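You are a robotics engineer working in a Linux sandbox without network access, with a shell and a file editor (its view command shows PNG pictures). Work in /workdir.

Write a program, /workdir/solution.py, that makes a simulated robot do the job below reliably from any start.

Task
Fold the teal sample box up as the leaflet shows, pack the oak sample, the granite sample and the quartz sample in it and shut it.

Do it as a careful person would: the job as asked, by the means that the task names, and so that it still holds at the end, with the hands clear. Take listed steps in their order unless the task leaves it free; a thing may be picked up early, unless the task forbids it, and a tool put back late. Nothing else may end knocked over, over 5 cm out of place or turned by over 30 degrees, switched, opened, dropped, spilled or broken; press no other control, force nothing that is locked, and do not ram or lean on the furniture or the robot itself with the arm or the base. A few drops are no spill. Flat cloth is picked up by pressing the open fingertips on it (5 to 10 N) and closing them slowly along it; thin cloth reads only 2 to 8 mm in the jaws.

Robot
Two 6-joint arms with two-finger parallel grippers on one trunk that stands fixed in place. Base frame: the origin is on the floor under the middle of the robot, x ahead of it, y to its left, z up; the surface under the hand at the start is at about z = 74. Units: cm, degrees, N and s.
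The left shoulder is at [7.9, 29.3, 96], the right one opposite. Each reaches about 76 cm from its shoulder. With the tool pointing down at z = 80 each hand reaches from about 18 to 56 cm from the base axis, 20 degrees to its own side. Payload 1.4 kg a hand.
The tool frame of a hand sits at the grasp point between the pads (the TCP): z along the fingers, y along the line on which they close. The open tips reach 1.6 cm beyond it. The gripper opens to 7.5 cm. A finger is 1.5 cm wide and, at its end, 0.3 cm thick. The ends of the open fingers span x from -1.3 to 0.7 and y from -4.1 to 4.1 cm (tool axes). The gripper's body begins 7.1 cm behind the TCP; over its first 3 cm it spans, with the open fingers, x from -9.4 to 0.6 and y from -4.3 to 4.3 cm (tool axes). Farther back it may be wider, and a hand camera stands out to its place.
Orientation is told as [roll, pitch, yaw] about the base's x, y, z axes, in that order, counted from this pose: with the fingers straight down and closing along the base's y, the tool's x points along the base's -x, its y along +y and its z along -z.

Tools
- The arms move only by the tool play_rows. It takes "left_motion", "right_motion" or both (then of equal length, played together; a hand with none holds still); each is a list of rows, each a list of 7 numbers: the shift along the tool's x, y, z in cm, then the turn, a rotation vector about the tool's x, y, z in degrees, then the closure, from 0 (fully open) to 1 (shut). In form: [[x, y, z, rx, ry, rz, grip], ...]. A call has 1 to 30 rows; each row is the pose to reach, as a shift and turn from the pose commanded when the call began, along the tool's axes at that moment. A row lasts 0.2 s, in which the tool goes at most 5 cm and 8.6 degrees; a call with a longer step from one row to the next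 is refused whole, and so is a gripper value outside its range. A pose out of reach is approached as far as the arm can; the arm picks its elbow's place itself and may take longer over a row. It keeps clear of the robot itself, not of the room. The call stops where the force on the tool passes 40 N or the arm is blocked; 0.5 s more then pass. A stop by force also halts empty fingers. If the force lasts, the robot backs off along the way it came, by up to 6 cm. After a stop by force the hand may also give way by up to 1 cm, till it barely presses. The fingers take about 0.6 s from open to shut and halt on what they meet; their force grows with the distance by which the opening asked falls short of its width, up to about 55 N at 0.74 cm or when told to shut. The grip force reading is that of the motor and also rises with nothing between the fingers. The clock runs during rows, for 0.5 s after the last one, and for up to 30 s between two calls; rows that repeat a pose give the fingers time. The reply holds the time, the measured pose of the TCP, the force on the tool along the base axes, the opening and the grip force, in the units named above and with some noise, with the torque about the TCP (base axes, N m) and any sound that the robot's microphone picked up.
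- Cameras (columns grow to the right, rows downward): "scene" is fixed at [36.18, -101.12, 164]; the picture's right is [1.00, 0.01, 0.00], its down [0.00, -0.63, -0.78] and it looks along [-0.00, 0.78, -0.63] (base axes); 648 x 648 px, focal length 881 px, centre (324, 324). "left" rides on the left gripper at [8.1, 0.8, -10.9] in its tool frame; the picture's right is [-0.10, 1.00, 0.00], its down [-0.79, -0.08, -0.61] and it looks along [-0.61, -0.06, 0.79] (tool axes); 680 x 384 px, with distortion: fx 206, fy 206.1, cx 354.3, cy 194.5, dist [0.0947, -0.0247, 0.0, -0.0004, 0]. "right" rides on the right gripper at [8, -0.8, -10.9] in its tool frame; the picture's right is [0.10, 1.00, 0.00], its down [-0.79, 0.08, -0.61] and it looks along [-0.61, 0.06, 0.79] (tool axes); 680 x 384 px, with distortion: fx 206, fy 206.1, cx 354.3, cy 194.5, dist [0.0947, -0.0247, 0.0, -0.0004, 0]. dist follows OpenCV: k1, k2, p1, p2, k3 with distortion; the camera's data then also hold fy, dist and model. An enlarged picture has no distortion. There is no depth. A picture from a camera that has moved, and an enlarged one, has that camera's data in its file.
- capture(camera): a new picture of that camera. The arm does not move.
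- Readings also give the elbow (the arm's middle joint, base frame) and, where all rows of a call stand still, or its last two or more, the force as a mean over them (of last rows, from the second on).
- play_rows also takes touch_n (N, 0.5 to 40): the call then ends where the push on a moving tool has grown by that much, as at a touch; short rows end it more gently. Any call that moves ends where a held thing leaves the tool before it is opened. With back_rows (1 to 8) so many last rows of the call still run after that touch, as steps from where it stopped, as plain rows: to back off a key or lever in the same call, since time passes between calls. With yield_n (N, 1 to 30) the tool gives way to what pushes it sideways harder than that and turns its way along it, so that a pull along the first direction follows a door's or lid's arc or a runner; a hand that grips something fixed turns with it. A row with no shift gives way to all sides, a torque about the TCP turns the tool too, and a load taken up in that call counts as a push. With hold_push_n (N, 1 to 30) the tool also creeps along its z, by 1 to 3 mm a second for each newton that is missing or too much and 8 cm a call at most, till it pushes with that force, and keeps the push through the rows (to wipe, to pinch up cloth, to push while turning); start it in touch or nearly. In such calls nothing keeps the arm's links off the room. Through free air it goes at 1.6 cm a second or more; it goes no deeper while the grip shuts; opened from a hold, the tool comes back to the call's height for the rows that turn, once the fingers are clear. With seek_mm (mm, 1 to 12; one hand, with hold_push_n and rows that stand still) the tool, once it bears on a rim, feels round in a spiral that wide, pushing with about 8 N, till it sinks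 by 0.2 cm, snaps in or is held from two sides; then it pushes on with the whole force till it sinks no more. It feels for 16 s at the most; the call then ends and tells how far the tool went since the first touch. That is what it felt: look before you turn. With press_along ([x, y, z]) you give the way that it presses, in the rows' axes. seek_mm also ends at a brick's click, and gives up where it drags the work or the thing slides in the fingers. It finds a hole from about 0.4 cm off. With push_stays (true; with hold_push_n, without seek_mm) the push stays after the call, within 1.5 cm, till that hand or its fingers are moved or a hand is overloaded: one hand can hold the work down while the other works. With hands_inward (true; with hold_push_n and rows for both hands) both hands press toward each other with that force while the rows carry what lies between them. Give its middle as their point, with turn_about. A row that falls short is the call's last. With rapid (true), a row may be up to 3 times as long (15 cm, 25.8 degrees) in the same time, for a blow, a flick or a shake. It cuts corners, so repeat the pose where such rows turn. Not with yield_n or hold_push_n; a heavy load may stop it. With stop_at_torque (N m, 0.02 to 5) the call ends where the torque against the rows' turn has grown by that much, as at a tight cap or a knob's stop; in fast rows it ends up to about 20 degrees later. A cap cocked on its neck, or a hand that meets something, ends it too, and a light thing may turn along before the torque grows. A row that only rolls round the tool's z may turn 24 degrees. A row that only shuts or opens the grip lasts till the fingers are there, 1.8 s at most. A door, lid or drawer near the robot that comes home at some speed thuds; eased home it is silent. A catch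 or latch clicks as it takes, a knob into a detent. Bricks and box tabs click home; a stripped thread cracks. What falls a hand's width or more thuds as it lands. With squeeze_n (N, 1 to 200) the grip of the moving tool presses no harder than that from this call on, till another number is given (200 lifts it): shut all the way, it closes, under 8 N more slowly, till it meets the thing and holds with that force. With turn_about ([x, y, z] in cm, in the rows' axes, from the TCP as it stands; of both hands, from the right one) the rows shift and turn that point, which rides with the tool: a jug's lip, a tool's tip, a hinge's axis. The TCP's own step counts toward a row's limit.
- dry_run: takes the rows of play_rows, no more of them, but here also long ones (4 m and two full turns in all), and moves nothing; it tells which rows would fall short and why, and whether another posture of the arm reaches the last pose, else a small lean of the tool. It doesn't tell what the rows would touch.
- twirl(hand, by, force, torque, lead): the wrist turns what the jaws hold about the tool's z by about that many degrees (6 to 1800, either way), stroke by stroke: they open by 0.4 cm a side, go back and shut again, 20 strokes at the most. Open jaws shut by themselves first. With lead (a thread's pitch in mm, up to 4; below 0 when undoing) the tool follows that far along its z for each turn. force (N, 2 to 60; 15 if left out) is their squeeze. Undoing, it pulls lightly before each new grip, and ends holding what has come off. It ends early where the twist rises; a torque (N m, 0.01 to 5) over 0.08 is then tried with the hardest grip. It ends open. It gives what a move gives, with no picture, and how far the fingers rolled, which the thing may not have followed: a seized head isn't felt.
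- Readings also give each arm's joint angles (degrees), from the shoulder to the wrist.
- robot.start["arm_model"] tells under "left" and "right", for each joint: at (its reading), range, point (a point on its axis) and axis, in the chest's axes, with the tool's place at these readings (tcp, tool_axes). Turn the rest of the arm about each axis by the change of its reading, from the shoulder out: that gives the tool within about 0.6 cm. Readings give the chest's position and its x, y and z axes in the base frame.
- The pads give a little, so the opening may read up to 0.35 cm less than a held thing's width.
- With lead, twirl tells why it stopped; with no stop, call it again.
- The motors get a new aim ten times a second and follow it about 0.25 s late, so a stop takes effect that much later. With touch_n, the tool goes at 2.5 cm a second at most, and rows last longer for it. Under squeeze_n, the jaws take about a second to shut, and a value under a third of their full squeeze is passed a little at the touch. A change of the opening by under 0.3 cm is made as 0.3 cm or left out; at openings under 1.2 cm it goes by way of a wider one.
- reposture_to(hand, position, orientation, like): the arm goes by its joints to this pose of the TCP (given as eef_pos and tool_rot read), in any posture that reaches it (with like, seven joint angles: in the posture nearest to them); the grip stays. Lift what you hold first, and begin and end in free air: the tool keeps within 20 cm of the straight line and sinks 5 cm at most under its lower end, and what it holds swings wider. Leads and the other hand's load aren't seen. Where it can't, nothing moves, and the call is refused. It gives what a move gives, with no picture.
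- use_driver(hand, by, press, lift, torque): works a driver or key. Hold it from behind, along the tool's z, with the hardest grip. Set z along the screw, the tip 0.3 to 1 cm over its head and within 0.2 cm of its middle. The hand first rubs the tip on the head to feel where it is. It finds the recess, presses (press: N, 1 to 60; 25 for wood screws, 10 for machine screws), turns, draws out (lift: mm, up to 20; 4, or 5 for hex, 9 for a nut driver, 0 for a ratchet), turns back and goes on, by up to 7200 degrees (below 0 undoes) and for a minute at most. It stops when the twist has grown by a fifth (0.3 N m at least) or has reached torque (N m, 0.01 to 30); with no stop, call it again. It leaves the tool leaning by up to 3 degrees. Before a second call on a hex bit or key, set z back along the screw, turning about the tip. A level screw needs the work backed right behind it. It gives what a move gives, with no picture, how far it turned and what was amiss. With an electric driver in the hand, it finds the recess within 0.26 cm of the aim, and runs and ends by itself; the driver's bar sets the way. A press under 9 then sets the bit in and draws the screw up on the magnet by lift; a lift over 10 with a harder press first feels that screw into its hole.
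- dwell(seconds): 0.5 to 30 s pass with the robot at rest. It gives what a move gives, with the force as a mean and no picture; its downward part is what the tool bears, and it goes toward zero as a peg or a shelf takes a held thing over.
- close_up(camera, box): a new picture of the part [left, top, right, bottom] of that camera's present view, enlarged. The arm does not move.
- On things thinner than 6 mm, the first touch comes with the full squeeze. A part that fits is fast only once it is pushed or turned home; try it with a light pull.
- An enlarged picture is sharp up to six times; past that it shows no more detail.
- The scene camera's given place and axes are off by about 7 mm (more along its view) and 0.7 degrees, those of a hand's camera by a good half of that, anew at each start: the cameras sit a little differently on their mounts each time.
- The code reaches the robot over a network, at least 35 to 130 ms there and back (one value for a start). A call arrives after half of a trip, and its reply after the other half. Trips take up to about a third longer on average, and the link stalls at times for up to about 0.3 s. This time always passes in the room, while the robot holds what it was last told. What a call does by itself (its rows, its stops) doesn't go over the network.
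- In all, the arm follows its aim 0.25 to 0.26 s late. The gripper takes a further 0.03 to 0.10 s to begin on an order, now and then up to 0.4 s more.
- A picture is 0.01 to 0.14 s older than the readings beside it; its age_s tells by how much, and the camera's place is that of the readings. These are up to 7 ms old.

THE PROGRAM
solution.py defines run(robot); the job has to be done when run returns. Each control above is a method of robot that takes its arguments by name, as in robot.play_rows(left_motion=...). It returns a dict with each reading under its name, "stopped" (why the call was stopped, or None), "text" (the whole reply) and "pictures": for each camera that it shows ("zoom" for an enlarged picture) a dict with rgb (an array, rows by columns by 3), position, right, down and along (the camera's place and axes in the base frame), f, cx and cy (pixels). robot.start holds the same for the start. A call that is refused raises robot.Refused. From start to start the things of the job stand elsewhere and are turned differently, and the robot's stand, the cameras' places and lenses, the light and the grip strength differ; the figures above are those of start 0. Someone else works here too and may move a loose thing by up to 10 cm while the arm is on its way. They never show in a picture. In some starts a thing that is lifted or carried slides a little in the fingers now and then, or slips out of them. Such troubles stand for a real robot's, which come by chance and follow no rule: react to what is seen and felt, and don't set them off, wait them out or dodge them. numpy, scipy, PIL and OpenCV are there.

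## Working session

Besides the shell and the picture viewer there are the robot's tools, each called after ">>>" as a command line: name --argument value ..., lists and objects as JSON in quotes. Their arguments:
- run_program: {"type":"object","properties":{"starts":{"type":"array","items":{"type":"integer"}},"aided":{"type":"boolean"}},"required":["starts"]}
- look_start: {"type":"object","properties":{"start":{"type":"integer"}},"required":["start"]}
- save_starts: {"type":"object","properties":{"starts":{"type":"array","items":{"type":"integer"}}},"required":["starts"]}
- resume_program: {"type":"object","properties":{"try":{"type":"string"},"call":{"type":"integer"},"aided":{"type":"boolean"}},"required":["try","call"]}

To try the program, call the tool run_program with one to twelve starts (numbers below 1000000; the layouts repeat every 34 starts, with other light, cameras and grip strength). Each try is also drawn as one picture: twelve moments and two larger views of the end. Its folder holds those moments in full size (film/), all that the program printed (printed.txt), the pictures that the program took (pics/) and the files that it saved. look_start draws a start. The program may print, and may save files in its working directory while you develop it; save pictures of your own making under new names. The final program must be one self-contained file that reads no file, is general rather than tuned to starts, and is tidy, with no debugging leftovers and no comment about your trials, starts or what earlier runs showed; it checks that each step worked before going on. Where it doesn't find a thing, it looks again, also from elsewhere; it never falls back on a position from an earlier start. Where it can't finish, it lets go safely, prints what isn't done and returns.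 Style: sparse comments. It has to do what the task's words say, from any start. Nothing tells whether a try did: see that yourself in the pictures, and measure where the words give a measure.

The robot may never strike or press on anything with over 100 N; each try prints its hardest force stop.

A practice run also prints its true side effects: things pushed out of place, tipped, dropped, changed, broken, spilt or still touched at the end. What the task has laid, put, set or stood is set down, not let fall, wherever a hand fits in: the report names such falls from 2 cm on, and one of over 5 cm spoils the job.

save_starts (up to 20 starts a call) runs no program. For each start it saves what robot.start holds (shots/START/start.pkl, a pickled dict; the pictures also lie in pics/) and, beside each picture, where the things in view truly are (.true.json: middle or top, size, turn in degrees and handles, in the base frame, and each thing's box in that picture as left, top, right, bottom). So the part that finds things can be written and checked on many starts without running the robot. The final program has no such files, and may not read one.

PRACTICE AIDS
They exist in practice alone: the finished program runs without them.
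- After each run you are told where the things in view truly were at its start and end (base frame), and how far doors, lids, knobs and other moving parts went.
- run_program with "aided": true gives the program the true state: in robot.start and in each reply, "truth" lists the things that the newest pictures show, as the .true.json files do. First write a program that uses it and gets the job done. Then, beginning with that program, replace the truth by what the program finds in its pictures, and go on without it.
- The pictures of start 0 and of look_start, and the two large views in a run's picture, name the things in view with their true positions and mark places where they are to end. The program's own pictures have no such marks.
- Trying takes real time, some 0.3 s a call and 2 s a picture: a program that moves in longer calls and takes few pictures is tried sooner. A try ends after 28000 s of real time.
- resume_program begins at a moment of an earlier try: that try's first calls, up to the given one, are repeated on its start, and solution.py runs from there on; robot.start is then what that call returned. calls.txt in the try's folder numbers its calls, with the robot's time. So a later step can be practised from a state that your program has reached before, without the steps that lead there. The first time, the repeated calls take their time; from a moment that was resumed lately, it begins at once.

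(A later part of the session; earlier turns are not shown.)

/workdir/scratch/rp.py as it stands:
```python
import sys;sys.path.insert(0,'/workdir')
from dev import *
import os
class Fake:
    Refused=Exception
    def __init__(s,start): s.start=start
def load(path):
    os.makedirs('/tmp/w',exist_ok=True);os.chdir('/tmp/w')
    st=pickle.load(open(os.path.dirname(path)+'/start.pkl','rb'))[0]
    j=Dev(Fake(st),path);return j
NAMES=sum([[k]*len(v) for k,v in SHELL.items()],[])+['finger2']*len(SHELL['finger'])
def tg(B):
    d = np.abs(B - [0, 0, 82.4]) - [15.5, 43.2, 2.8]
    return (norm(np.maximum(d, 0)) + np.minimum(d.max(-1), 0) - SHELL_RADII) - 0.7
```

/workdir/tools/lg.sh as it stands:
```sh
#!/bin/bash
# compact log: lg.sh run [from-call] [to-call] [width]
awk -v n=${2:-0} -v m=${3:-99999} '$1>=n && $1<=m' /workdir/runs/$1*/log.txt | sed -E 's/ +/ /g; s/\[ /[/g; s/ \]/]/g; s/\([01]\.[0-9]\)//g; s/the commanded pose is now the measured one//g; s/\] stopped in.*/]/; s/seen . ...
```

>>> run_program --starts '[153,141,156,160]'

```text
start 153: the program ran to its end; ended at 1511 s after 993 calls; force stops 2, the hardest at 49 N; side effects: none; picture: runs/100_start153/film.png
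truly, at the start (base frame, cm): teal sample box middle [30.0, -0.3, 74.1], turned 167.0 degrees; oak sample middle [33.1, 30.7, 75.0], turned -88.0 degrees; teal sample box inside top [30.0, -0.5, 74.3], turned 167.0 degrees; granite sample middle [33.9, -54.9, 75.0], turned 175.0 degrees; quartz sample middle [54.7, -50.4, 75.0], turned 96.0 degrees; teal sample box right side middle [18.2, 2.5, 74.1], turned to 0.0 degrees (shut 90.0, open 0.0); teal sample box back wall middle [27.5, -10.6, 74.1], turned to -0.0 degrees (shut 90.0, open 0.0); teal sample box front wall middle [32.5, 10.1, 74.1], turned to -0.0 degrees (shut 90.0, open 0.0); teal sample box right back ear middle [15.8, -7.8, 74.1], turned to 0.0 degrees (shut 90.0, open 0.0); teal sample box wall top middle [33.1, 12.8, 74.1], turned to -0.0 degrees (shut 90.0, open 0.0); teal sample box right front ear middle [20.7, 13.0, 74.1], turned to -0.0 degrees (shut 90.0, open 0.0); teal sample box left side middle [41.8, -3.1, 74.1], turned to 0.0 degrees (shut 90.0, open 0.0); teal sample box inner wall middle [33.8, 15.4, 74.1], turned to 0.0 degrees (shut 90.0, open 0.0); teal sample box left back ear middle [39.3, -13.4, 74.1], turned to 0.0 degrees (shut 90.0, open 0.0); teal sample box lid flap middle [23.0, -29.8, 74.1], turned to 0.0 degrees (shut 90.0, open 0.0); teal sample box left front ear middle [44.3, 7.4, 74.1], turned to -0.0 degrees (shut 90.0, open 0.0)
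truly, at the end (base frame, cm): teal sample box middle [37.5, 3.5, 74.1], turned 178.0 degrees; oak sample middle [37.1, 3.0, 75.3], turned -92.0 degrees; teal sample box inside top [37.5, 3.4, 74.3], turned 178.0 degrees; granite sample middle [32.0, 3.6, 75.3], turned -91.0 degrees; quartz sample middle [42.9, 3.9, 75.3], turned -94.0 degrees; teal sample box wall top middle [37.7, 11.4, 79.0], turned to 91.4 degrees (shut 90.0, open 0.0); teal sample box right front ear middle [31.0, 11.6, 76.6], turned to 89.6 degrees (shut 90.0, open 0.0); teal sample box front wall middle [37.8, 11.7, 76.6], turned to 89.4 degrees (shut 90.0, open 0.0); teal sample box inner wall middle [37.7, 11.0, 76.6], turned to 87.8 degrees (shut 90.0, open 0.0); teal sample box lid flap middle [37.7, 10.5, 76.4], turned to 84.8 degrees (shut 90.0, open 0.0); teal sample box left front ear middle [44.5, 11.2, 76.6], turned to 89.6 degrees (shut 90.0, open 0.0); teal sample box right back ear middle [30.4, -4.1, 76.6], turned to 89.5 degrees (shut 90.0, open 0.0); teal sample box lid middle [37.5, 2.8, 78.7], turned to 94.9 degrees (shut 90.0, open 0.0); teal sample box right side middle [27.9, 3.8, 76.6], turned to 89.7 degrees (shut 90.0, open 0.0); teal sample box back wall middle [37.3, -4.7, 76.6], turned to 87.6 degrees (shut 90.0, open 0.0); teal sample box right lid wing middle [28.3, 3.3, 76.8], turned to 89.9 degrees (shut 90.0, open 0.0)
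truly, parts that move: teal sample box right side turns from 90 (shut) to 0 (open) degrees: 0 at the start, 0 to 158 on the way, 89.7 at the end; teal sample box back wall turns from 90 (shut) to 0 (open) degrees: -0 at the start, -1 to 90.6 on the way, 87.6 at the end; teal sample box front wall turns from 90 (shut) to 0 (open) degrees: -0 at the start, -0.5 to 90.1 on the way, 89.4 at the end; teal sample box right back ear turns from 90 (shut) to 0 (open) degrees: 0 at the start, -69.3 to 172 on the way, 89.5 at the end; teal sample box wall top turns from 90 (shut) to 0 (open) degrees: -0 at the start, -0 to 97.4 on the way, 91.4 at the end; teal sample box right front ear turns from 90 (shut) to 0 (open) degrees: -0 at the start, -62.2 to 172 on the way, 89.6 at the end; teal sample box left side turns from 90 (shut) to 0 (open) degrees: 0 at the start, 0 to 160.9 on the way, 89.3 at the end; teal sample box inner wall turns from 90 (shut) to 0 (open) degrees: 0 at the start, 0 to 112.3 on the way, 87.8 at the end
<study@53> cr-ls=24 sw-ls=94 ca-o (36,3,166) cr-rs=25 sw-rs=92 <sides@219> (38,9,166) (34,6,180) (35,-3,173) tu-lfe=94 (38,6,158) (38,9,164) tu-rfe=92 <ears@370> cr-iw=25 [a move was cut short] ro- ro- la- <wall@504> tu-lbe=96 tu-rbe=94 cr-lw=26 sw-lw=93 (35,5,183) cr-rw=24 sw-rw=96 cr-f=26 sw-f=66 <folded@736> ca-o ca-g [the granite sample is not where it was] ca-g ca-g (38,2,178) ca-g ca-q <packed@933> li- sh-

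start 141: the program ran to its end; ended at 1377 s after 946 calls; force stops 0; side effects: none; picture: runs/100_start141/film.png
truly, at the start (base frame, cm): teal sample box middle [36.0, 3.3, 74.1], turned 34.0 degrees; oak sample middle [51.1, 39.6, 75.0], turned -116.0 degrees; teal sample box inside top [35.9, 3.4, 74.3], turned 34.0 degrees; granite sample middle [28.7, -29.3, 75.0], turned -96.0 degrees; quartz sample middle [19.8, -26.9, 75.0], turned 119.0 degrees; teal sample box back wall middle [30.0, 12.1, 74.1], turned to -0.0 degrees (shut 90.0, open 0.0); teal sample box left front ear middle [31.9, -12.4, 74.1], turned to -0.0 degrees (shut 90.0, open 0.0); teal sample box lid middle [24.4, 20.5, 74.1], turned to -0.0 degrees (shut 90.0, open 0.0); teal sample box right back ear middle [40.1, 18.8, 74.1], turned to 0.0 degrees (shut 90.0, open 0.0); teal sample box inner wall middle [45.0, -10.1, 74.1], turned to -0.0 degrees (shut 90.0, open 0.0); teal sample box left back ear middle [20.0, 5.3, 74.1], turned to 0.0 degrees (shut 90.0, open 0.0); teal sample box wall top middle [43.5, -7.8, 74.1], turned to -0.0 degrees (shut 90.0, open 0.0); teal sample box right lid wing middle [33.4, 26.9, 74.1], turned to 0.0 degrees (shut 90.0, open 0.0); teal sample box front wall middle [41.9, -5.5, 74.1], turned to -0.0 degrees (shut 90.0, open 0.0); teal sample box left lid wing middle [15.0, 14.5, 74.1], turned to 0.0 degrees (shut 90.0, open 0.0); teal sample box right side middle [46.0, 10.1, 74.1], turned to 0.0 degrees (shut 90.0, open 0.0)
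truly, at the end (base frame, cm): teal sample box middle [37.2, -6.0, 74.1], turned -4.0 degrees; oak sample middle [37.0, -5.8, 75.3], turned 87.0 degrees; teal sample box inside top [37.2, -5.8, 74.3], turned -4.0 degrees; granite sample middle [31.7, -5.2, 75.3], turned -94.0 degrees; quartz sample middle [42.8, -5.7, 75.3], turned 86.0 degrees; teal sample box lid flap middle [38.2, 9.3, 93.5], turned to 1.2 degrees (shut 90.0, open 0.0); teal sample box wall top middle [36.7, -13.9, 79.0], turned to 91.8 degrees (shut 90.0, open 0.0); teal sample box left front ear middle [30.0, -13.4, 76.6], turned to 89.6 degrees (shut 90.0, open 0.0); teal sample box front wall middle [36.7, -14.2, 76.6], turned to 89.4 degrees (shut 90.0, open 0.0); teal sample box left lid wing middle [28.8, 6.5, 84.6], turned to 88.2 degrees (shut 90.0, open 0.0); teal sample box lid middle [38.1, 7.7, 84.0], turned to 52.5 degrees (shut 90.0, open 0.0); teal sample box inner wall middle [36.7, -13.5, 76.6], turned to 87.4 degrees (shut 90.0, open 0.0); teal sample box right front ear middle [43.4, -14.3, 76.5], turned to 89.6 degrees (shut 90.0, open 0.0); teal sample box right lid wing middle [47.3, 5.3, 84.6], turned to 86.0 degrees (shut 90.0, open 0.0); teal sample box left side middle [27.6, -5.4, 76.6], turned to 89.5 degrees (shut 90.0, open 0.0); teal sample box back wall middle [37.9, 4.3, 75.3], turned to 28.0 degrees (shut 90.0, open 0.0)
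truly, parts that move: teal sample box back wall turns from 90 (shut) to 0 (open) degrees: -0 at the start, -0.6 to 90.6 on the way, 28 at the end; teal sample box left front ear turns from 90 (shut) to 0 (open) degrees: -0 at the start, -60.3 to 172 on the way, 89.6 at the end; teal sample box lid turns from 90 (shut) to 0 (open) degrees: -0 at the start, -0.1 to 92.2 on the way, 52.5 at the end; teal sample box right back ear turns from 90 (shut) to 0 (open) degrees: 0 at the start, -71.8 to 172 on the way, 94.1 at the end; teal sample box inner wall turns from 90 (shut) to 0 (open) degrees: -0 at the start, -0.1 to 110.7 on the way, 87.4 at the end; teal sample box left back ear turns from 90 (shut) to 0 (open) degrees: 0 at the start, -67.7 to 172 on the way, 93.4 at the end; teal sample box wall top turns from 90 (shut) to 0 (open) degrees: -0 at the start, -0.1 to 97.7 on the way, 91.8 at the end; teal sample box right lid wing turns from 90 (shut) to 0 (open) degrees: 0 at the start, 0 to 172 on the way, 86 at the end
<study@53> cr-rs=23 sw-rs=94 cr-ls=25 sw-ls=92 <sides@167> tu-rfe=94 (38,0,-7) tu-lfe=92 <ears@239> cr-iw=21 ro- la- <wall@322> tu-lbe=94 (37,0,2) tu-rbe=95 cr-lw=1 cr-lw=1 (34,-8,-9) cr-rw=24 sw-rw=86 cr-lw=26 sw-rw=98 sw-lw=96 cr-f=25 sw-f=67 <folded@650> ca-o ca-g dr-q ca-q <packed@779> li- sh- sh- [the box is not where it was] (33,-20,-2) FAILED: the box was lost from view

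start 156: the program ran to its end; ended at 1686 s after 1138 calls; force stops 1, the hardest at 40 N; side effects: sample granite on the floor; picture: runs/100_start156/film.png
truly, at the start (base frame, cm): teal sample box middle [50.4, -12.8, 74.1], turned -34.0 degrees; oak sample middle [46.7, 26.6, 75.0], turned 48.0 degrees; teal sample box inside top [50.5, -12.7, 74.3], turned -34.0 degrees; granite sample middle [49.9, -46.5, 75.0], turned 25.0 degrees; quartz sample middle [64.9, -45.1, 75.0], turned 69.0 degrees; teal sample box left side middle [40.3, -6.1, 74.1], turned to 0.0 degrees (shut 90.0, open 0.0); teal sample box left back ear middle [46.2, 2.7, 74.1], turned to 0.0 degrees (shut 90.0, open 0.0); teal sample box left front ear middle [34.3, -15.1, 74.1], turned to -0.0 degrees (shut 90.0, open 0.0); teal sample box left lid wing middle [52.8, 10.8, 74.1], turned to 0.0 degrees (shut 90.0, open 0.0); teal sample box back wall middle [56.3, -4.0, 74.1], turned to -0.0 degrees (shut 90.0, open 0.0); teal sample box front wall middle [44.5, -21.7, 74.1], turned to -0.0 degrees (shut 90.0, open 0.0); teal sample box wall top middle [42.9, -24.0, 74.1], turned to -0.0 degrees (shut 90.0, open 0.0); teal sample box inner wall middle [41.4, -26.3, 74.1], turned to -0.0 degrees (shut 90.0, open 0.0); teal sample box lid middle [61.9, 4.4, 74.1], turned to 0.0 degrees (shut 90.0, open 0.0)
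truly, at the end (base frame, cm): teal sample box middle [32.1, -23.6, 6.2], turned -40.0 degrees; oak sample middle [31.6, 5.9, 4.2], turned 65.0 degrees; teal sample box inside top [32.0, -23.7, 6.0], turned -40.0 degrees; granite sample middle [30.5, 9.5, 2.2], turned 113.0 degrees; quartz sample middle [64.9, -45.1, 75.0], turned 69.0 degrees
truly, parts that move: teal sample box left side turns from 90 (shut) to 0 (open) degrees: 0 at the start, 0 to 160.5 on the way, 89.2 at the end; teal sample box left back ear turns from 90 (shut) to 0 (open) degrees: 0 at the start, -77.2 to 172 on the way, 94 at the end; teal sample box left front ear turns from 90 (shut) to 0 (open) degrees: -0 at the start, -75.2 to 172 on the way, 89.6 at the end; teal sample box left lid wing turns from 90 (shut) to 0 (open) degrees: 0 at the start, 0 to 166.2 on the way, 89.3 at the end; teal sample box back wall turns from 90 (shut) to 0 (open) degrees: -0 at the start, -5.9 to 0.7 on the way, -5.9 at the end; teal sample box front wall turns from 90 (shut) to 0 (open) degrees: -0 at the start, -0.2 to 90 on the way, 89.4 at the end; teal sample box wall top turns from 90 (shut) to 0 (open) degrees: -0 at the start, -0.5 to 96.8 on the way, 90.7 at the end; teal sample box inner wall turns from 90 (shut) to 0 (open) degrees: -0 at the start, -0.3 to 110.1 on the way, 90.6 at the end
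<study@53> [a finger slid] cr-rs=-0 cr-ls=25 sw-ls=95 [a finger slid] cr-rs=-0 [a finger slid] cr-rs=-0 ca-o (40,0,22) cr-rs=-0 cr-rs=-0 cr-rs=-0 (41,3,14) cr-rs=3 cr-rs=21 sw-rs=93 <sides@399> (38,3,-7) tu-rfe=93 (42,0,-29) (42,-3,-30) (44,-0,-23) tu-lfe=93 <ears@539> cr-iw=18 ro- la- <wall@631> tu-lbe=96 (38,-3,-13) tu-rbe=95 cr-rw=8 [a finger slid] cr-rw=7 (38,-8,-10) cr-rw=30 sw-rw=98 (36,-5,-32) cr-lw=26 sw-lw=90 cr-f=25 sw-f=72 <folded@965> [the oak sample is not where it was] ca-o ca-o [the way was blocked] ca-g FAILED: the box was lost from view

start 160: the program ran to its end; ended at 1326 s after 851 calls; force stops 0; side effects: none; picture: runs/100_start160/film.png
truly, at the start (base frame, cm): teal sample box middle [41.5, 0.4, 74.1], turned -156.0 degrees; oak sample middle [52.5, 29.4, 75.0], turned -62.0 degrees; teal sample box inside top [41.5, 0.3, 74.3], turned -156.0 degrees; granite sample middle [27.5, -24.9, 75.0], turned 69.0 degrees; quartz sample middle [32.3, -49.3, 75.0], turned 33.0 degrees; teal sample box right lid wing middle [39.7, -23.3, 74.1], turned to 0.0 degrees (shut 90.0, open 0.0); teal sample box right back ear middle [34.6, -14.1, 74.1], turned to 0.0 degrees (shut 90.0, open 0.0); teal sample box right side middle [30.3, -4.4, 74.1], turned to 0.0 degrees (shut 90.0, open 0.0); teal sample box lid middle [49.8, -18.6, 74.1], turned to 0.0 degrees (shut 90.0, open 0.0); teal sample box back wall middle [45.7, -9.3, 74.1], turned to -0.0 degrees (shut 90.0, open 0.0); teal sample box lid flap middle [53.6, -27.4, 74.1], turned to 0.0 degrees (shut 90.0, open 0.0); teal sample box inner wall middle [35.0, 15.2, 74.1], turned to 0.0 degrees (shut 90.0, open 0.0); teal sample box left front ear middle [48.2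, 15.1, 74.1], turned to -0.0 degrees (shut 90.0, open 0.0); teal sample box wall top middle [36.1, 12.7, 74.1], turned to -0.0 degrees (shut 90.0, open 0.0); teal sample box right front ear middle [26.1, 5.4, 74.1], turned to -0.0 degrees (shut 90.0, open 0.0); teal sample box left lid wing middle [60.0, -14.4, 74.1], turned to 0.0 degrees (shut 90.0, open 0.0)
truly, at the end (base frame, cm): teal sample box middle [37.2, 5.8, 74.1], turned -176.0 degrees; oak sample middle [36.7, 5.0, 75.3], turned -90.0 degrees; teal sample box inside top [37.2, 5.6, 74.3], turned -176.0 degrees; granite sample middle [31.7, 4.8, 75.3], turned 93.0 degrees; teal sample box wall top middle [36.7, 13.6, 79.0], turned to 91.3 degrees (shut 90.0, open 0.0); teal sample box right front ear middle [30.0, 13.1, 76.6], turned to 89.6 degrees (shut 90.0, open 0.0); teal sample box front wall middle [36.7, 13.9, 76.6], turned to 89.4 degrees (shut 90.0, open 0.0); teal sample box inner wall middle [36.7, 13.2, 76.6], turned to 87.9 degrees (shut 90.0, open 0.0); teal sample box lid flap middle [36.7, 12.8, 76.4], turned to 84.9 degrees (shut 90.0, open 0.0); teal sample box left front ear middle [43.4, 14.0, 76.6], turned to 89.6 degrees (shut 90.0, open 0.0); teal sample box lid middle [37.3, 5.1, 78.7], turned to 94.8 degrees (shut 90.0, open 0.0); teal sample box right side middle [27.6, 5.1, 76.6], turned to 89.7 degrees (shut 90.0, open 0.0); teal sample box right lid wing middle [28.1, 4.7, 76.8], turned to 90.0 degrees (shut 90.0, open 0.0); teal sample box right back ear middle [30.8, -2.5, 76.6], turned to 89.6 degrees (shut 90.0, open 0.0); teal sample box back wall middle [37.8, -2.5, 76.6], turned to 87.6 degrees (shut 90.0, open 0.0); teal sample box left lid wing middle [46.2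, 5.9, 76.8], turned to 97.5 degrees (shut 90.0, open 0.0)
truly, parts that move: teal sample box right lid wing turns from 90 (shut) to 0 (open) degrees: 0 at the start, 0 to 172 on the way, 90 at the end; teal sample box right back ear turns from 90 (shut) to 0 (open) degrees: 0 at the start, -78.9 to 172 on the way, 89.6 at the end; teal sample box right side turns from 90 (shut) to 0 (open) degrees: 0 at the start, 0 to 161.4 on the way, 89.7 at the end; teal sample box lid turns from 90 (shut) to 0 (open) degrees: 0 at the start, 0 to 94.8 on the way, 94.8 at the end; teal sample box back wall turns from 90 (shut) to 0 (open) degrees: -0 at the start, -0.3 to 90.6 on the way, 87.6 at the end; teal sample box lid flap turns from 90 (shut) to 0 (open) degrees: 0 at the start, 0 to 127.7 on the way, 84.9 at the end; teal sample box inner wall turns from 90 (shut) to 0 (open) degrees: 0 at the start, -0.1 to 110.4 on the way, 87.9 at the end; teal sample box left front ear turns from 90 (shut) to 0 (open) degrees: -0 at the start, -77.9 to 172 on the way, 89.6 at the end
<study@55> cr-ls=23 cr-rs=23 sw-ls=94 sw-rs=95 <sides@174> tu-rfe=93 ca-g (38,-0,174) tu-lfe=94 <ears@274> cr-iw=22 tu-rfe=97 ro- la- <wall@398> (38,-0,184) tu-rbe=96 (38,3,185) tu-lbe=96 cr-rw=26 sw-rw=96 cr-lw=26 sw-lw=83 sw-lw=98 cr-f=27 sw-f=70 <folded@686> ca-o ca-g ca-q <packed@793> li- sh-
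```

```bash
cd /workdir; for f in runs/100_*; do echo $f; cat $f/printed.txt | cut -c1-1500; done
```

```text
runs/100_start141
<study@53> cr-rs=23 sw-rs=94 cr-ls=25 sw-ls=92 <sides@167> tu-rfe=94 (38,0,-7) tu-lfe=92 <ears@239> cr-iw=21 ro- la- <wall@322> tu-lbe=94 (37,0,2) tu-rbe=95 cr-lw=1 cr-lw=1 (34,-8,-9) cr-rw=24 sw-rw=86 cr-lw=26 sw-rw=98 sw-lw=96 cr-f=25 sw-f=67 <folded@650> ca-o ca-g dr-q ca-q <packed@779> li- sh- sh- [the box is not where it was] (33,-20,-2) FAILED: the box was lost from view
runs/100_start153
<study@53> cr-ls=24 sw-ls=94 ca-o (36,3,166) cr-rs=25 sw-rs=92 <sides@219> (38,9,166) (34,6,180) (35,-3,173) tu-lfe=94 (38,6,158) (38,9,164) tu-rfe=92 <ears@370> cr-iw=25 [a move was cut short] ro- ro- la- <wall@504> tu-lbe=96 tu-rbe=94 cr-lw=26 sw-lw=93 (35,5,183) cr-rw=24 sw-rw=96 cr-f=26 sw-f=66 <folded@736> ca-o ca-g [the granite sample is not where it was] ca-g ca-g (38,2,178) ca-g ca-q <packed@933> li- sh-
runs/100_start156
<study@53> [a finger slid] cr-rs=-0 cr-ls=25 sw-ls=95 [a finger slid] cr-rs=-0 [a finger slid] cr-rs=-0 ca-o (40,0,22) cr-rs=-0 cr-rs=-0 cr-rs=-0 (41,3,14) cr-rs=3 cr-rs=21 sw-rs=93 <sides@399> (38,3,-7) tu-rfe=93 (42,0,-29) (42,-3,-30) (44,-0,-23) tu-lfe=93 <ears@539> cr-iw=18 ro- la- <wall@631> tu-lbe=96 (38,-3,-13) tu-rbe=95 cr-rw=8 [a finger slid] cr-rw=7 (38,-8,-10) cr-rw=30 sw-rw=98 (36,-5,-32) cr-lw=26 sw-lw=90 cr-f=25 sw-f=72 <folded@965> [the oak sample is not where it was] ca-o ca-o [the way was blocked] ca-g FAILED: the box was lost from view
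runs/100_start160
<study@55> cr-ls=23 cr-rs=23 sw-ls=94 sw-rs=95 <sides@174> tu-rfe=93 ca-g (38,-0,174) tu-lfe=94 <ears@274> cr-iw=22 tu-rfe=97 ro- la- <wall@398> (38,-0,184) tu-rbe=96 (38,3,185) tu-lbe=96 cr-rw=26 sw-rw=96 cr-lw=26 sw-lw=83 sw-lw=98 cr-f=27 sw-f=70 <folded@686> ca-o ca-g ca-q <packed@793> li- sh-
```

```bash
cd /workdir; bash tools/lg.sh 100_start156 960 9999 260; echo ------; bash tools/lg.sh 100_start141 779 9999 260
```

```text
965 seen 0.84 [35.5 -7.6 -34.3] ls 89 rs 92 lfe 96 rfe 89 lbe 95 rbe 94 fw 88 wt 98 iw 89 lw 90 rw 99 f 72 
981 samples {'oak': ((1.451846424828503), ([48.5, 47.3, -0.5])), 'granite': ((1.4321242018933562), ([50. , -46.2, 25.6])), 'quartz': ((1.566074701557724), ([64.9, -45.1, 69.]))} leaflet [75.1 -14.9 -10.2] edge 34.8
981 packing the samples [('pack', 'oak')] [2.]
987 glance 1.48 oak [47.9 48.1 -1.5] [0.6 0.7 1.] None
987 trouble: the oak sample is not where it was
997 seen 0.84 [35.4 -7.6 -34.3] ls 89 rs 92 lfe 96 rfe 89 lbe 94 rbe 94 fw 89 wt 97 iw 88 lw 90 rw 99 f 71 
997 packing the samples [('pack', 'oak')] [2.]
1002 glance 1.48 oak [47.9 48.1 -1.5] [0. 0. 0.] None
1005 grip l tip [47.9 48.1 74.5] rpy [-0. -0. -1.] F [0.6 0. 0.5] w 4.55 [47.9 48.1 74.7]
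1019 put l tip [35.6 -7.4 75.] rpy [0. 0. -124.] F [-0.1 -1.8 7.7] w 4.55 [35.6 -7.4 74.9]
1024 glance 1.48 oak [35.1 -7.3 55.8] [0.3 0.5 0.2] None
1032 seen 0.81 [35.5 -7.5 -34.3] ls 89 rs 92 lfe 97 rfe 88 lbe 95 rbe 94 fw 89 wt 98 iw 88 lw 90 rw 99 f 72 
1032 packing the samples [('pack', 'granite')] [0.8]
1036 glance 1.51 granite [49.9 -46.8 25.2] [0.3 0.5 0.4] None
1039 grip r tip [50. -46.3 74.5] rpy [0. 0. 26.] F [0.3 0.1 0.7] w 4.58 [50. -46.2 74.7]
1041 !! ['stopped in row 8 (right hand): the held thing left the tool; ']
1042 trouble: the way was blocked
1053 seen 0.83 [35.5 -7.6 -34.3] ls 89 rs 92 lfe 97 rfe 84 lbe 95 rbe 94 fw 88 wt 97 iw 88 lw 90 rw 99 f 71 
1069 samples {'granite': ((1.4196569817642493), ([50.5, -32.9, 33.6]))} leaflet [75.1 -14.9 -10.2] edge 34.8
1069 packing the samples [('pack', 'granite')] [0.8]
1072 glance 1.49 granite [50.5 -32.9 34.9] [0. 0.1 1.4] None
1075 grip r tip [50.7 -32.9 74.6] rpy [0. -0. 33.] F [-1.1 0.4 0.9] w 4.58 [50.5 -32.9 74.7]
1084 put r tip [31.1 -4.2 74.8] rpy [-0. -0. 56.] F [-1.5 -0.1 4.3] w 4.58 [31.2 -4.2 74.9]
1086 !! ['heard: thud, thud, thud, thud'] None [0.3, 0.2, 1.0] [-4.3, -1.3, 1.0]
1087 !! ['heard: thud'] None [0.6, 0.9, 0.3] [-0.1, -0.1, -0.8]
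1089 glance 0.95 granite [28.3 -9.6 -0.9] [6. 0.7 56.6] None
1096 seen 0.02 [34. -8.3 -41.1] ls 90 rs 92 lfe 97 rfe 84 lbe 95 rbe 93 fw 88 wt 97 iw 88 lw 91 rw 98 f 68 
1117 seen 0.04 [16.7 -32.2 56.2] ls 89 rs 95 lfe 98 rfe 84 lbe 95 rbe 93 fw 88 wt 97 iw 88 lw 91 rw 98 f 68 
1138 seen 0.07 [16.3 15.9 38.9] ls 89 rs 92 lfe 99 rfe 84 lbe 95 rbe 93 fw 84 wt 97 iw 88 lw 91 rw 98 f 68 
------
779 seen 0.73 [34. -10.3 -7.4] ls 90 rs 91 lfe 94 rfe 103 lbe 94 rbe 95 fw 90 wt 95 iw 90 lw 95 rw 99 f 67 
779 shutting the lid [('lift_lid', None)] [0.9]
789 grip r tip [27.9 14.3 75.7] rpy [-0. -10. 83.] F [-0.6 -0.8 0.6] w 0.25 [27.9 14.2 75.8]
801 seen 0.67 [34. -10.5 -7.2] ls 90 rs 92 lfe 94 rfe 104 lbe 92 rbe 93 fw 92 wt 95 iw 90 l 16 lw 91 rw 97 f 60 
801 shutting the lid [('shut', None)] [1.4]
811 swung l tip [34. -9.3 85.4] rpy [-22. 24. 14.] F [-0.8 6.1 7.3] w 0.00 [34. -10.3 83.3]
812 
815 tuck r tip [33.3 -16.2 84.4] rpy [8. 17. -79.] F [-2.6 -3.7 5.2] w 0.00 [33.2 -16.8 83.2]
816 
817 lower l tip [34.2 -10.7 82.8] rpy [-23. 22. 13.] F [-0.2 1.6 4.6] w 0.00 [33.9 -10.9 81.9]
817 tuck r tip [33.6 -17.2 81.7] rpy [7. 16. -80.] F [-0.8 -5.2 3.] w 0.00 [33.1 -17.5 80.8]
818 
819 lower l tip [34.2 -10.9 82.2] rpy [-23. 22. 13.] F [-1.1 3.1 8.4] w 0.00 [33.9 -11.2 80.8]
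819 tuck r tip [33.5 -17.7 80.7] rpy [7. 15. -80.] F [-0.4 -4.5 0.5] w 0.00 [33. -17.8 80.2]
820 
824 pressed l tip [34.2 -10.6 79.2] rpy [-20. 21. 14.] F [-0.7 1.5 15.2] w 0.00 [33.9 -11.3 79.2]
825 
834 seen 0.75 [33.9 -12.6 -4.2] ls 90 rs 91 lfe 94 rfe 106 lbe 92 rbe 89 fw 89 wt 95 iw 90 bw 57 l 50 lw 92 rw 97 f 112 
834 shutting the lid [('shut', None)] [1.4]
844 swung l tip [34.1 -7.3 84.9] rpy [9. 4. 60.] F [0.2 12.1 9.6] w 0.00 [33.9 -12.4 83.3]
845 
848 tuck r tip [33.5 -18.2 83.4] rpy [31. 9. -17.] F [0.6 -0.1 -0.1] w 0.00 [33.4 -18.9 83.2]
849 
850 lower l tip [34. -11.3 81.1] rpy [6. 8. 59.] F [-0.7 2.7 1.5] w 0.00 [33.9 -13. 81.9]
850 tuck r tip [33.7 -18.6 81.6] rpy [31. 8. -18.] F [-0.1 0.2 0.6] w 0.00 [33.4 -19.6 80.8]
851 
852 lower l tip [33.7 -11.1 79.3] rpy [7. 7. 59.] F [-0.8 3.8 2.] w 0.00 [33.9 -13.2 80.8]
852 tuck r tip [33.8 -18.9 80.9] rpy [31. 8. -18.] F [0.1 -0.2 0.8] w 0.00 [33.4 -19.9 80.2]
853 
857 pressed l tip [33.4 -9.8 75.1] rpy [9. 4. 59.] F [0.6 1.1 3.6] w 0.00 [33.8 -13.4 79.2]
858 
869 seen 0.50 [33.3 -18.1 -2.3] ls 90 rs 90 lfe 94 rfe 109 lbe 92 rbe 89 fw 94 wt 95 iw 90 bw 94 l 21 lw 89 rw 97 
869 shutting the lid [('shut', None)] [1.9]
869 station 1.5 1.7 [38. -2. -5.] 6
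869 bring [38. -2. -5.] right side []
875 trouble: the box is not where it was
885 seen 0.49 [33.2 -19.9 -1.7] ls 88 rs 92 lfe 94 rfe 110 lbe 92 rbe 94 fw 97 wt 95 iw 90 bw 90 l 17 lw 88 rw 93 
885 bring [38. -2. -5.] right side []
893 grip r tip [42.6 -22.8 76.4] rpy [-2. -21. 89.] F [0.1 -0.8 3.8] w 0.25 [42.7 -23.1 76.3]
904 seen 0.31 [37.6 -1.5 -3.7] ls 90 rs 93 lfe 94 rfe 110 lbe 92 rbe 94 fw 94 wt 95 iw 90 bw 88 l 16 lw 85 rw 90 
925 seen 0.31 [37.3 -1.8 -4.2] ls 92 rs 92 lfe 94 rfe 109 lbe 92 rbe 93 fw 90 wt 95 iw 90 bw 82 l 21 lw 88 rw 97 
946 seen 0.30 [37.4 -2.1 -3.7] ls 90 rs 93 lfe 94 rfe 109 lbe 92 rbe 93 fw 90 wt 96 iw 90 bw 81 l 23 lw 86 rw 95 
```

View /workdir/runs/100_start156/film.png

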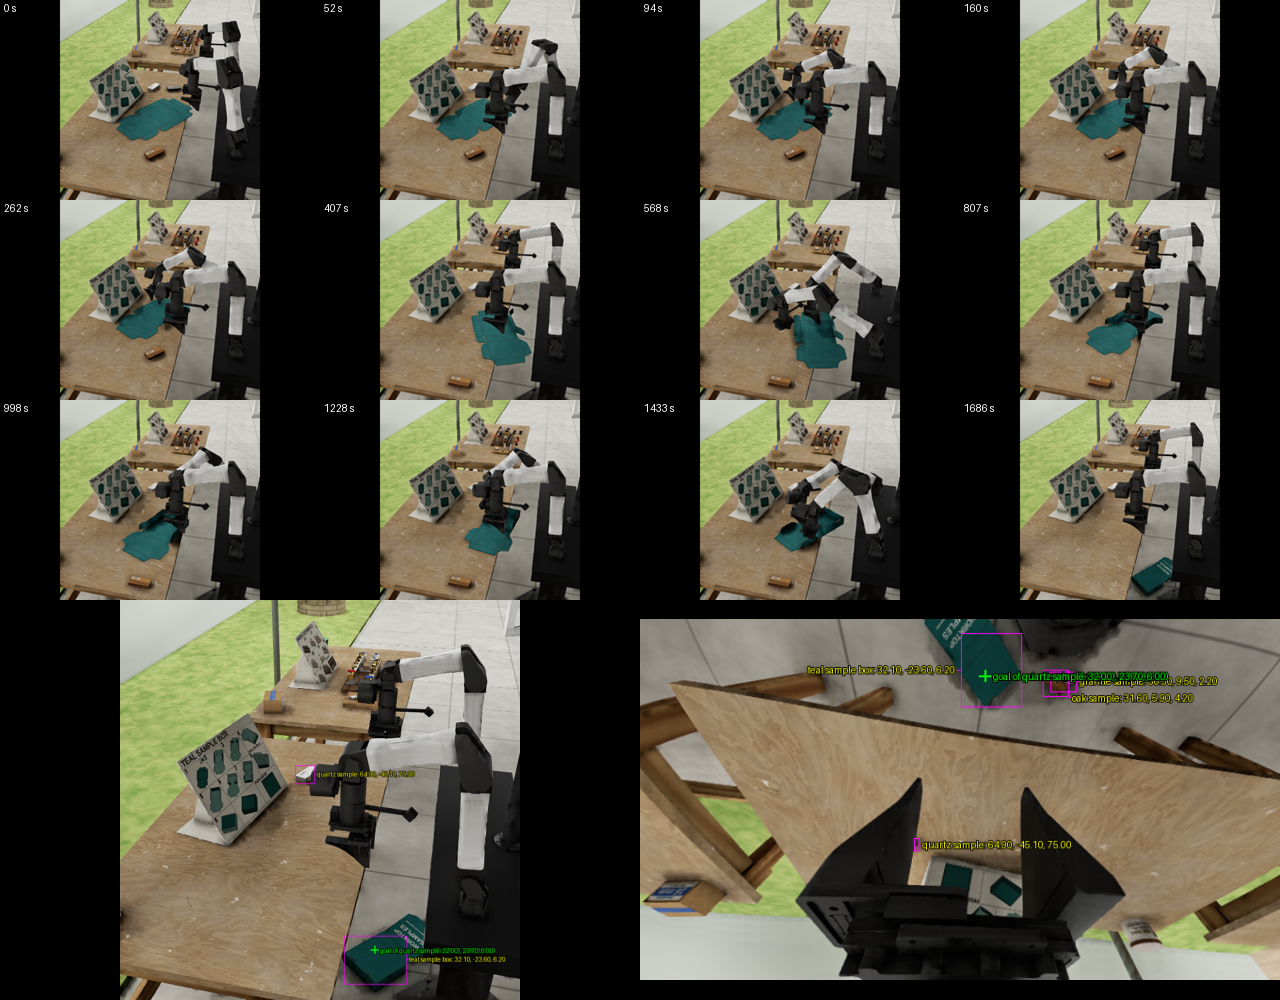

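```bash
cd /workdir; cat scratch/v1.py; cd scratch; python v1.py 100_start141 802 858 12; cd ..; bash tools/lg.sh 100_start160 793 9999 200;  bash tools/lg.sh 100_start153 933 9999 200
```

```text
from rp import *
run=sys.argv[1];j=load(f'/workdir/runs/{run}/study.pkl');V=load_views(f'/workdir/runs/{run}',j.arms)
lo,hi=int(sys.argv[2]),int(sys.argv[3]);ns=[s[0] for s in V.shots if lo<=s[0]<=hi][:int(sys.argv[4]) if len(sys.argv)>4 else 6]
print([(s[0],s[1]) for s in V.shots if s[0] in ns])
sheet([V[n].rgb for n in ns],'/workdir/scratch/o.png',3 if len(ns)>4 else 2,540 if len(ns)>4 else 700)
[(806, 'right'), (807, None), (812, None), (816, None), (818, None), (820, None), (825, None), (830, 'left'), (831, 'left'), (832, 'right'), (833, 'right'), (834, None)]
793 seen 0.85 [37.1 4.3 183.5] ls 91 rs 91 lfe 86 rfe 85 lbe 94 rbe 96 fw 90 wt 89 iw 102 lw 98 rw 96 f 69 
793 shutting the lid [('lift_lid', None)] [1.2]
800 grip r tip [29.3 -19.7 75.7] rpy [-0. -30. 94.] F [-0. -0.1 0.9] w 0.26 [29.4 -19.7 75.7]
811 seen 0.79 [37.2 4.5 183.2] ls 92 rs 90 lfe 83 rfe 86 lbe 93 rbe 95 fw 91 wt 88 iw 101 l 20 lw 96 rw 91 f 60 
811 shutting the lid [('shut', None)] [1.4]
821 swung r tip [37. 4.1 83.6] rpy [-12. 22. -79.] F [-0.8 -1.1 1.7] w 0.00 [37.2 4.3 83.3]
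822 
825 tuck l tip [36.4 11.2 82.9] rpy [-33. -3. 25.] F [0. 2.8 -1.1] w 0.00 [36.8 10.8 83.2]
826 
827 lower r tip [37. 4.7 82.5] rpy [-12. 23. -80.] F [-1.1 -1.4 3.9] w 0.00 [37.1 4.9 81.9]
827 tuck l tip [36.5 11.3 80.9] rpy [-33. -3. 25.] F [-0.5 1.3 -0.2] w 0.00 [36.8 11.5 80.8]
828 
829 lower r tip [37. 4.8 81.3] rpy [-13. 22. -80.] F [-0.1 -1.1 5.6] w 0.00 [37.1 5.2 80.8]
829 tuck l tip [36.5 11.6 80.1] rpy [-33. -3. 25.] F [-0.1 2. -0.9] w 0.00 [36.8 11.8 80.2]
830 
834 pressed r tip [37.1 4.4 78.9] rpy [-13. 20. -80.] F [0.3 -0.1 14.6] w 0.00 [37.1 5.3 79.2]
835 
844 seen 0.81 [37. 5.5 183.8] ls 94 rs 91 lfe 84 rfe 86 lbe 93 rbe 94 fw 89 wt 89 iw 102 bw 88 l 97 lw 96 rw 94 f 63 
851 seen 0.83 [37. 5.5 183.7] ls 93 rs 91 lfe 84 rfe 86 lbe 93 rbe 95 fw 90 wt 89 iw 101 bw 87 l 98 lw 96 rw 94 f 63 
933 seen 0.74 [38.3 2.3 178.2] ls 91 rs 90 lfe 95 rfe 86 lbe 95 rbe 93 fw 90 wt 88 iw 99 lw 94 rw 96 f 66 
933 shutting the lid [('lift_lid', None)] [0.9]
940 grip r tip [28.3 -20.8 75.8] rpy [-1. -30. 89.] F [0. -0.1 0.3] w 0.26 [28.4 -20.9 75.8]
951 seen 0.73 [38.3 2.5 178.1] ls 90 rs 90 lfe 87 rfe 88 lbe 94 rbe 92 fw 91 wt 88 iw 99 bw 14 lw 94 rw 90 f 66 
951 shutting the lid [('shut', None)] [1.2]
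961 swung r tip [38. 2.4 83.6] rpy [11. 18. -58.] F [-0.7 -1.1 1.8] w 0.00 [38.3 2.2 83.3]
962 
967 tuck l tip [38.2 8.8 83.5] rpy [-26. -2. 23.] F [-1.1 3.2 0.9] w 0.00 [38.5 8.8 83.2]
968 
969 lower r tip [38. 2.7 82.2] rpy [11. 17. -58.] F [-0.6 -0.5 3.2] w 0.00 [38.3 2.9 81.9]
969 tuck l tip [38.3 9.1 81.4] rpy [-25. -2. 23.] F [-0.4 2.5 0.5] w 0.00 [38.5 9.5 80.8]
970 
971 lower r tip [38. 3. 81.2] rpy [11. 17. -58.] F [-1.2 -0.8 6.3] w 0.00 [38.3 3.1 80.8]
971 tuck l tip [38.3 9.4 80.5] rpy [-25. -2. 24.] F [0.5 3.1 -1.7] w 0.00 [38.5 9.8 80.2]
972 
976 pressed r tip [37.8 2.4 78.8] rpy [9. 15. -59.] F [-0.3 -0.4 14.9] w 0.00 [38.3 3.3 79.2]
977 
986 seen 0.69 [38.4 3.4 178.8] ls 93 rs 90 lfe 87 rfe 88 lbe 94 rbe 92 fw 89 wt 89 iw 99 bw 89 l 92 lw 94 rw 90 f 62 
993 seen 0.71 [38.4 3.3 178.8] ls 94 rs 90 lfe 88 rfe 88 lbe 94 rbe 92 fw 89 wt 90 iw 98 bw 88 l 93 lw 94 rw 91 f 60 
```

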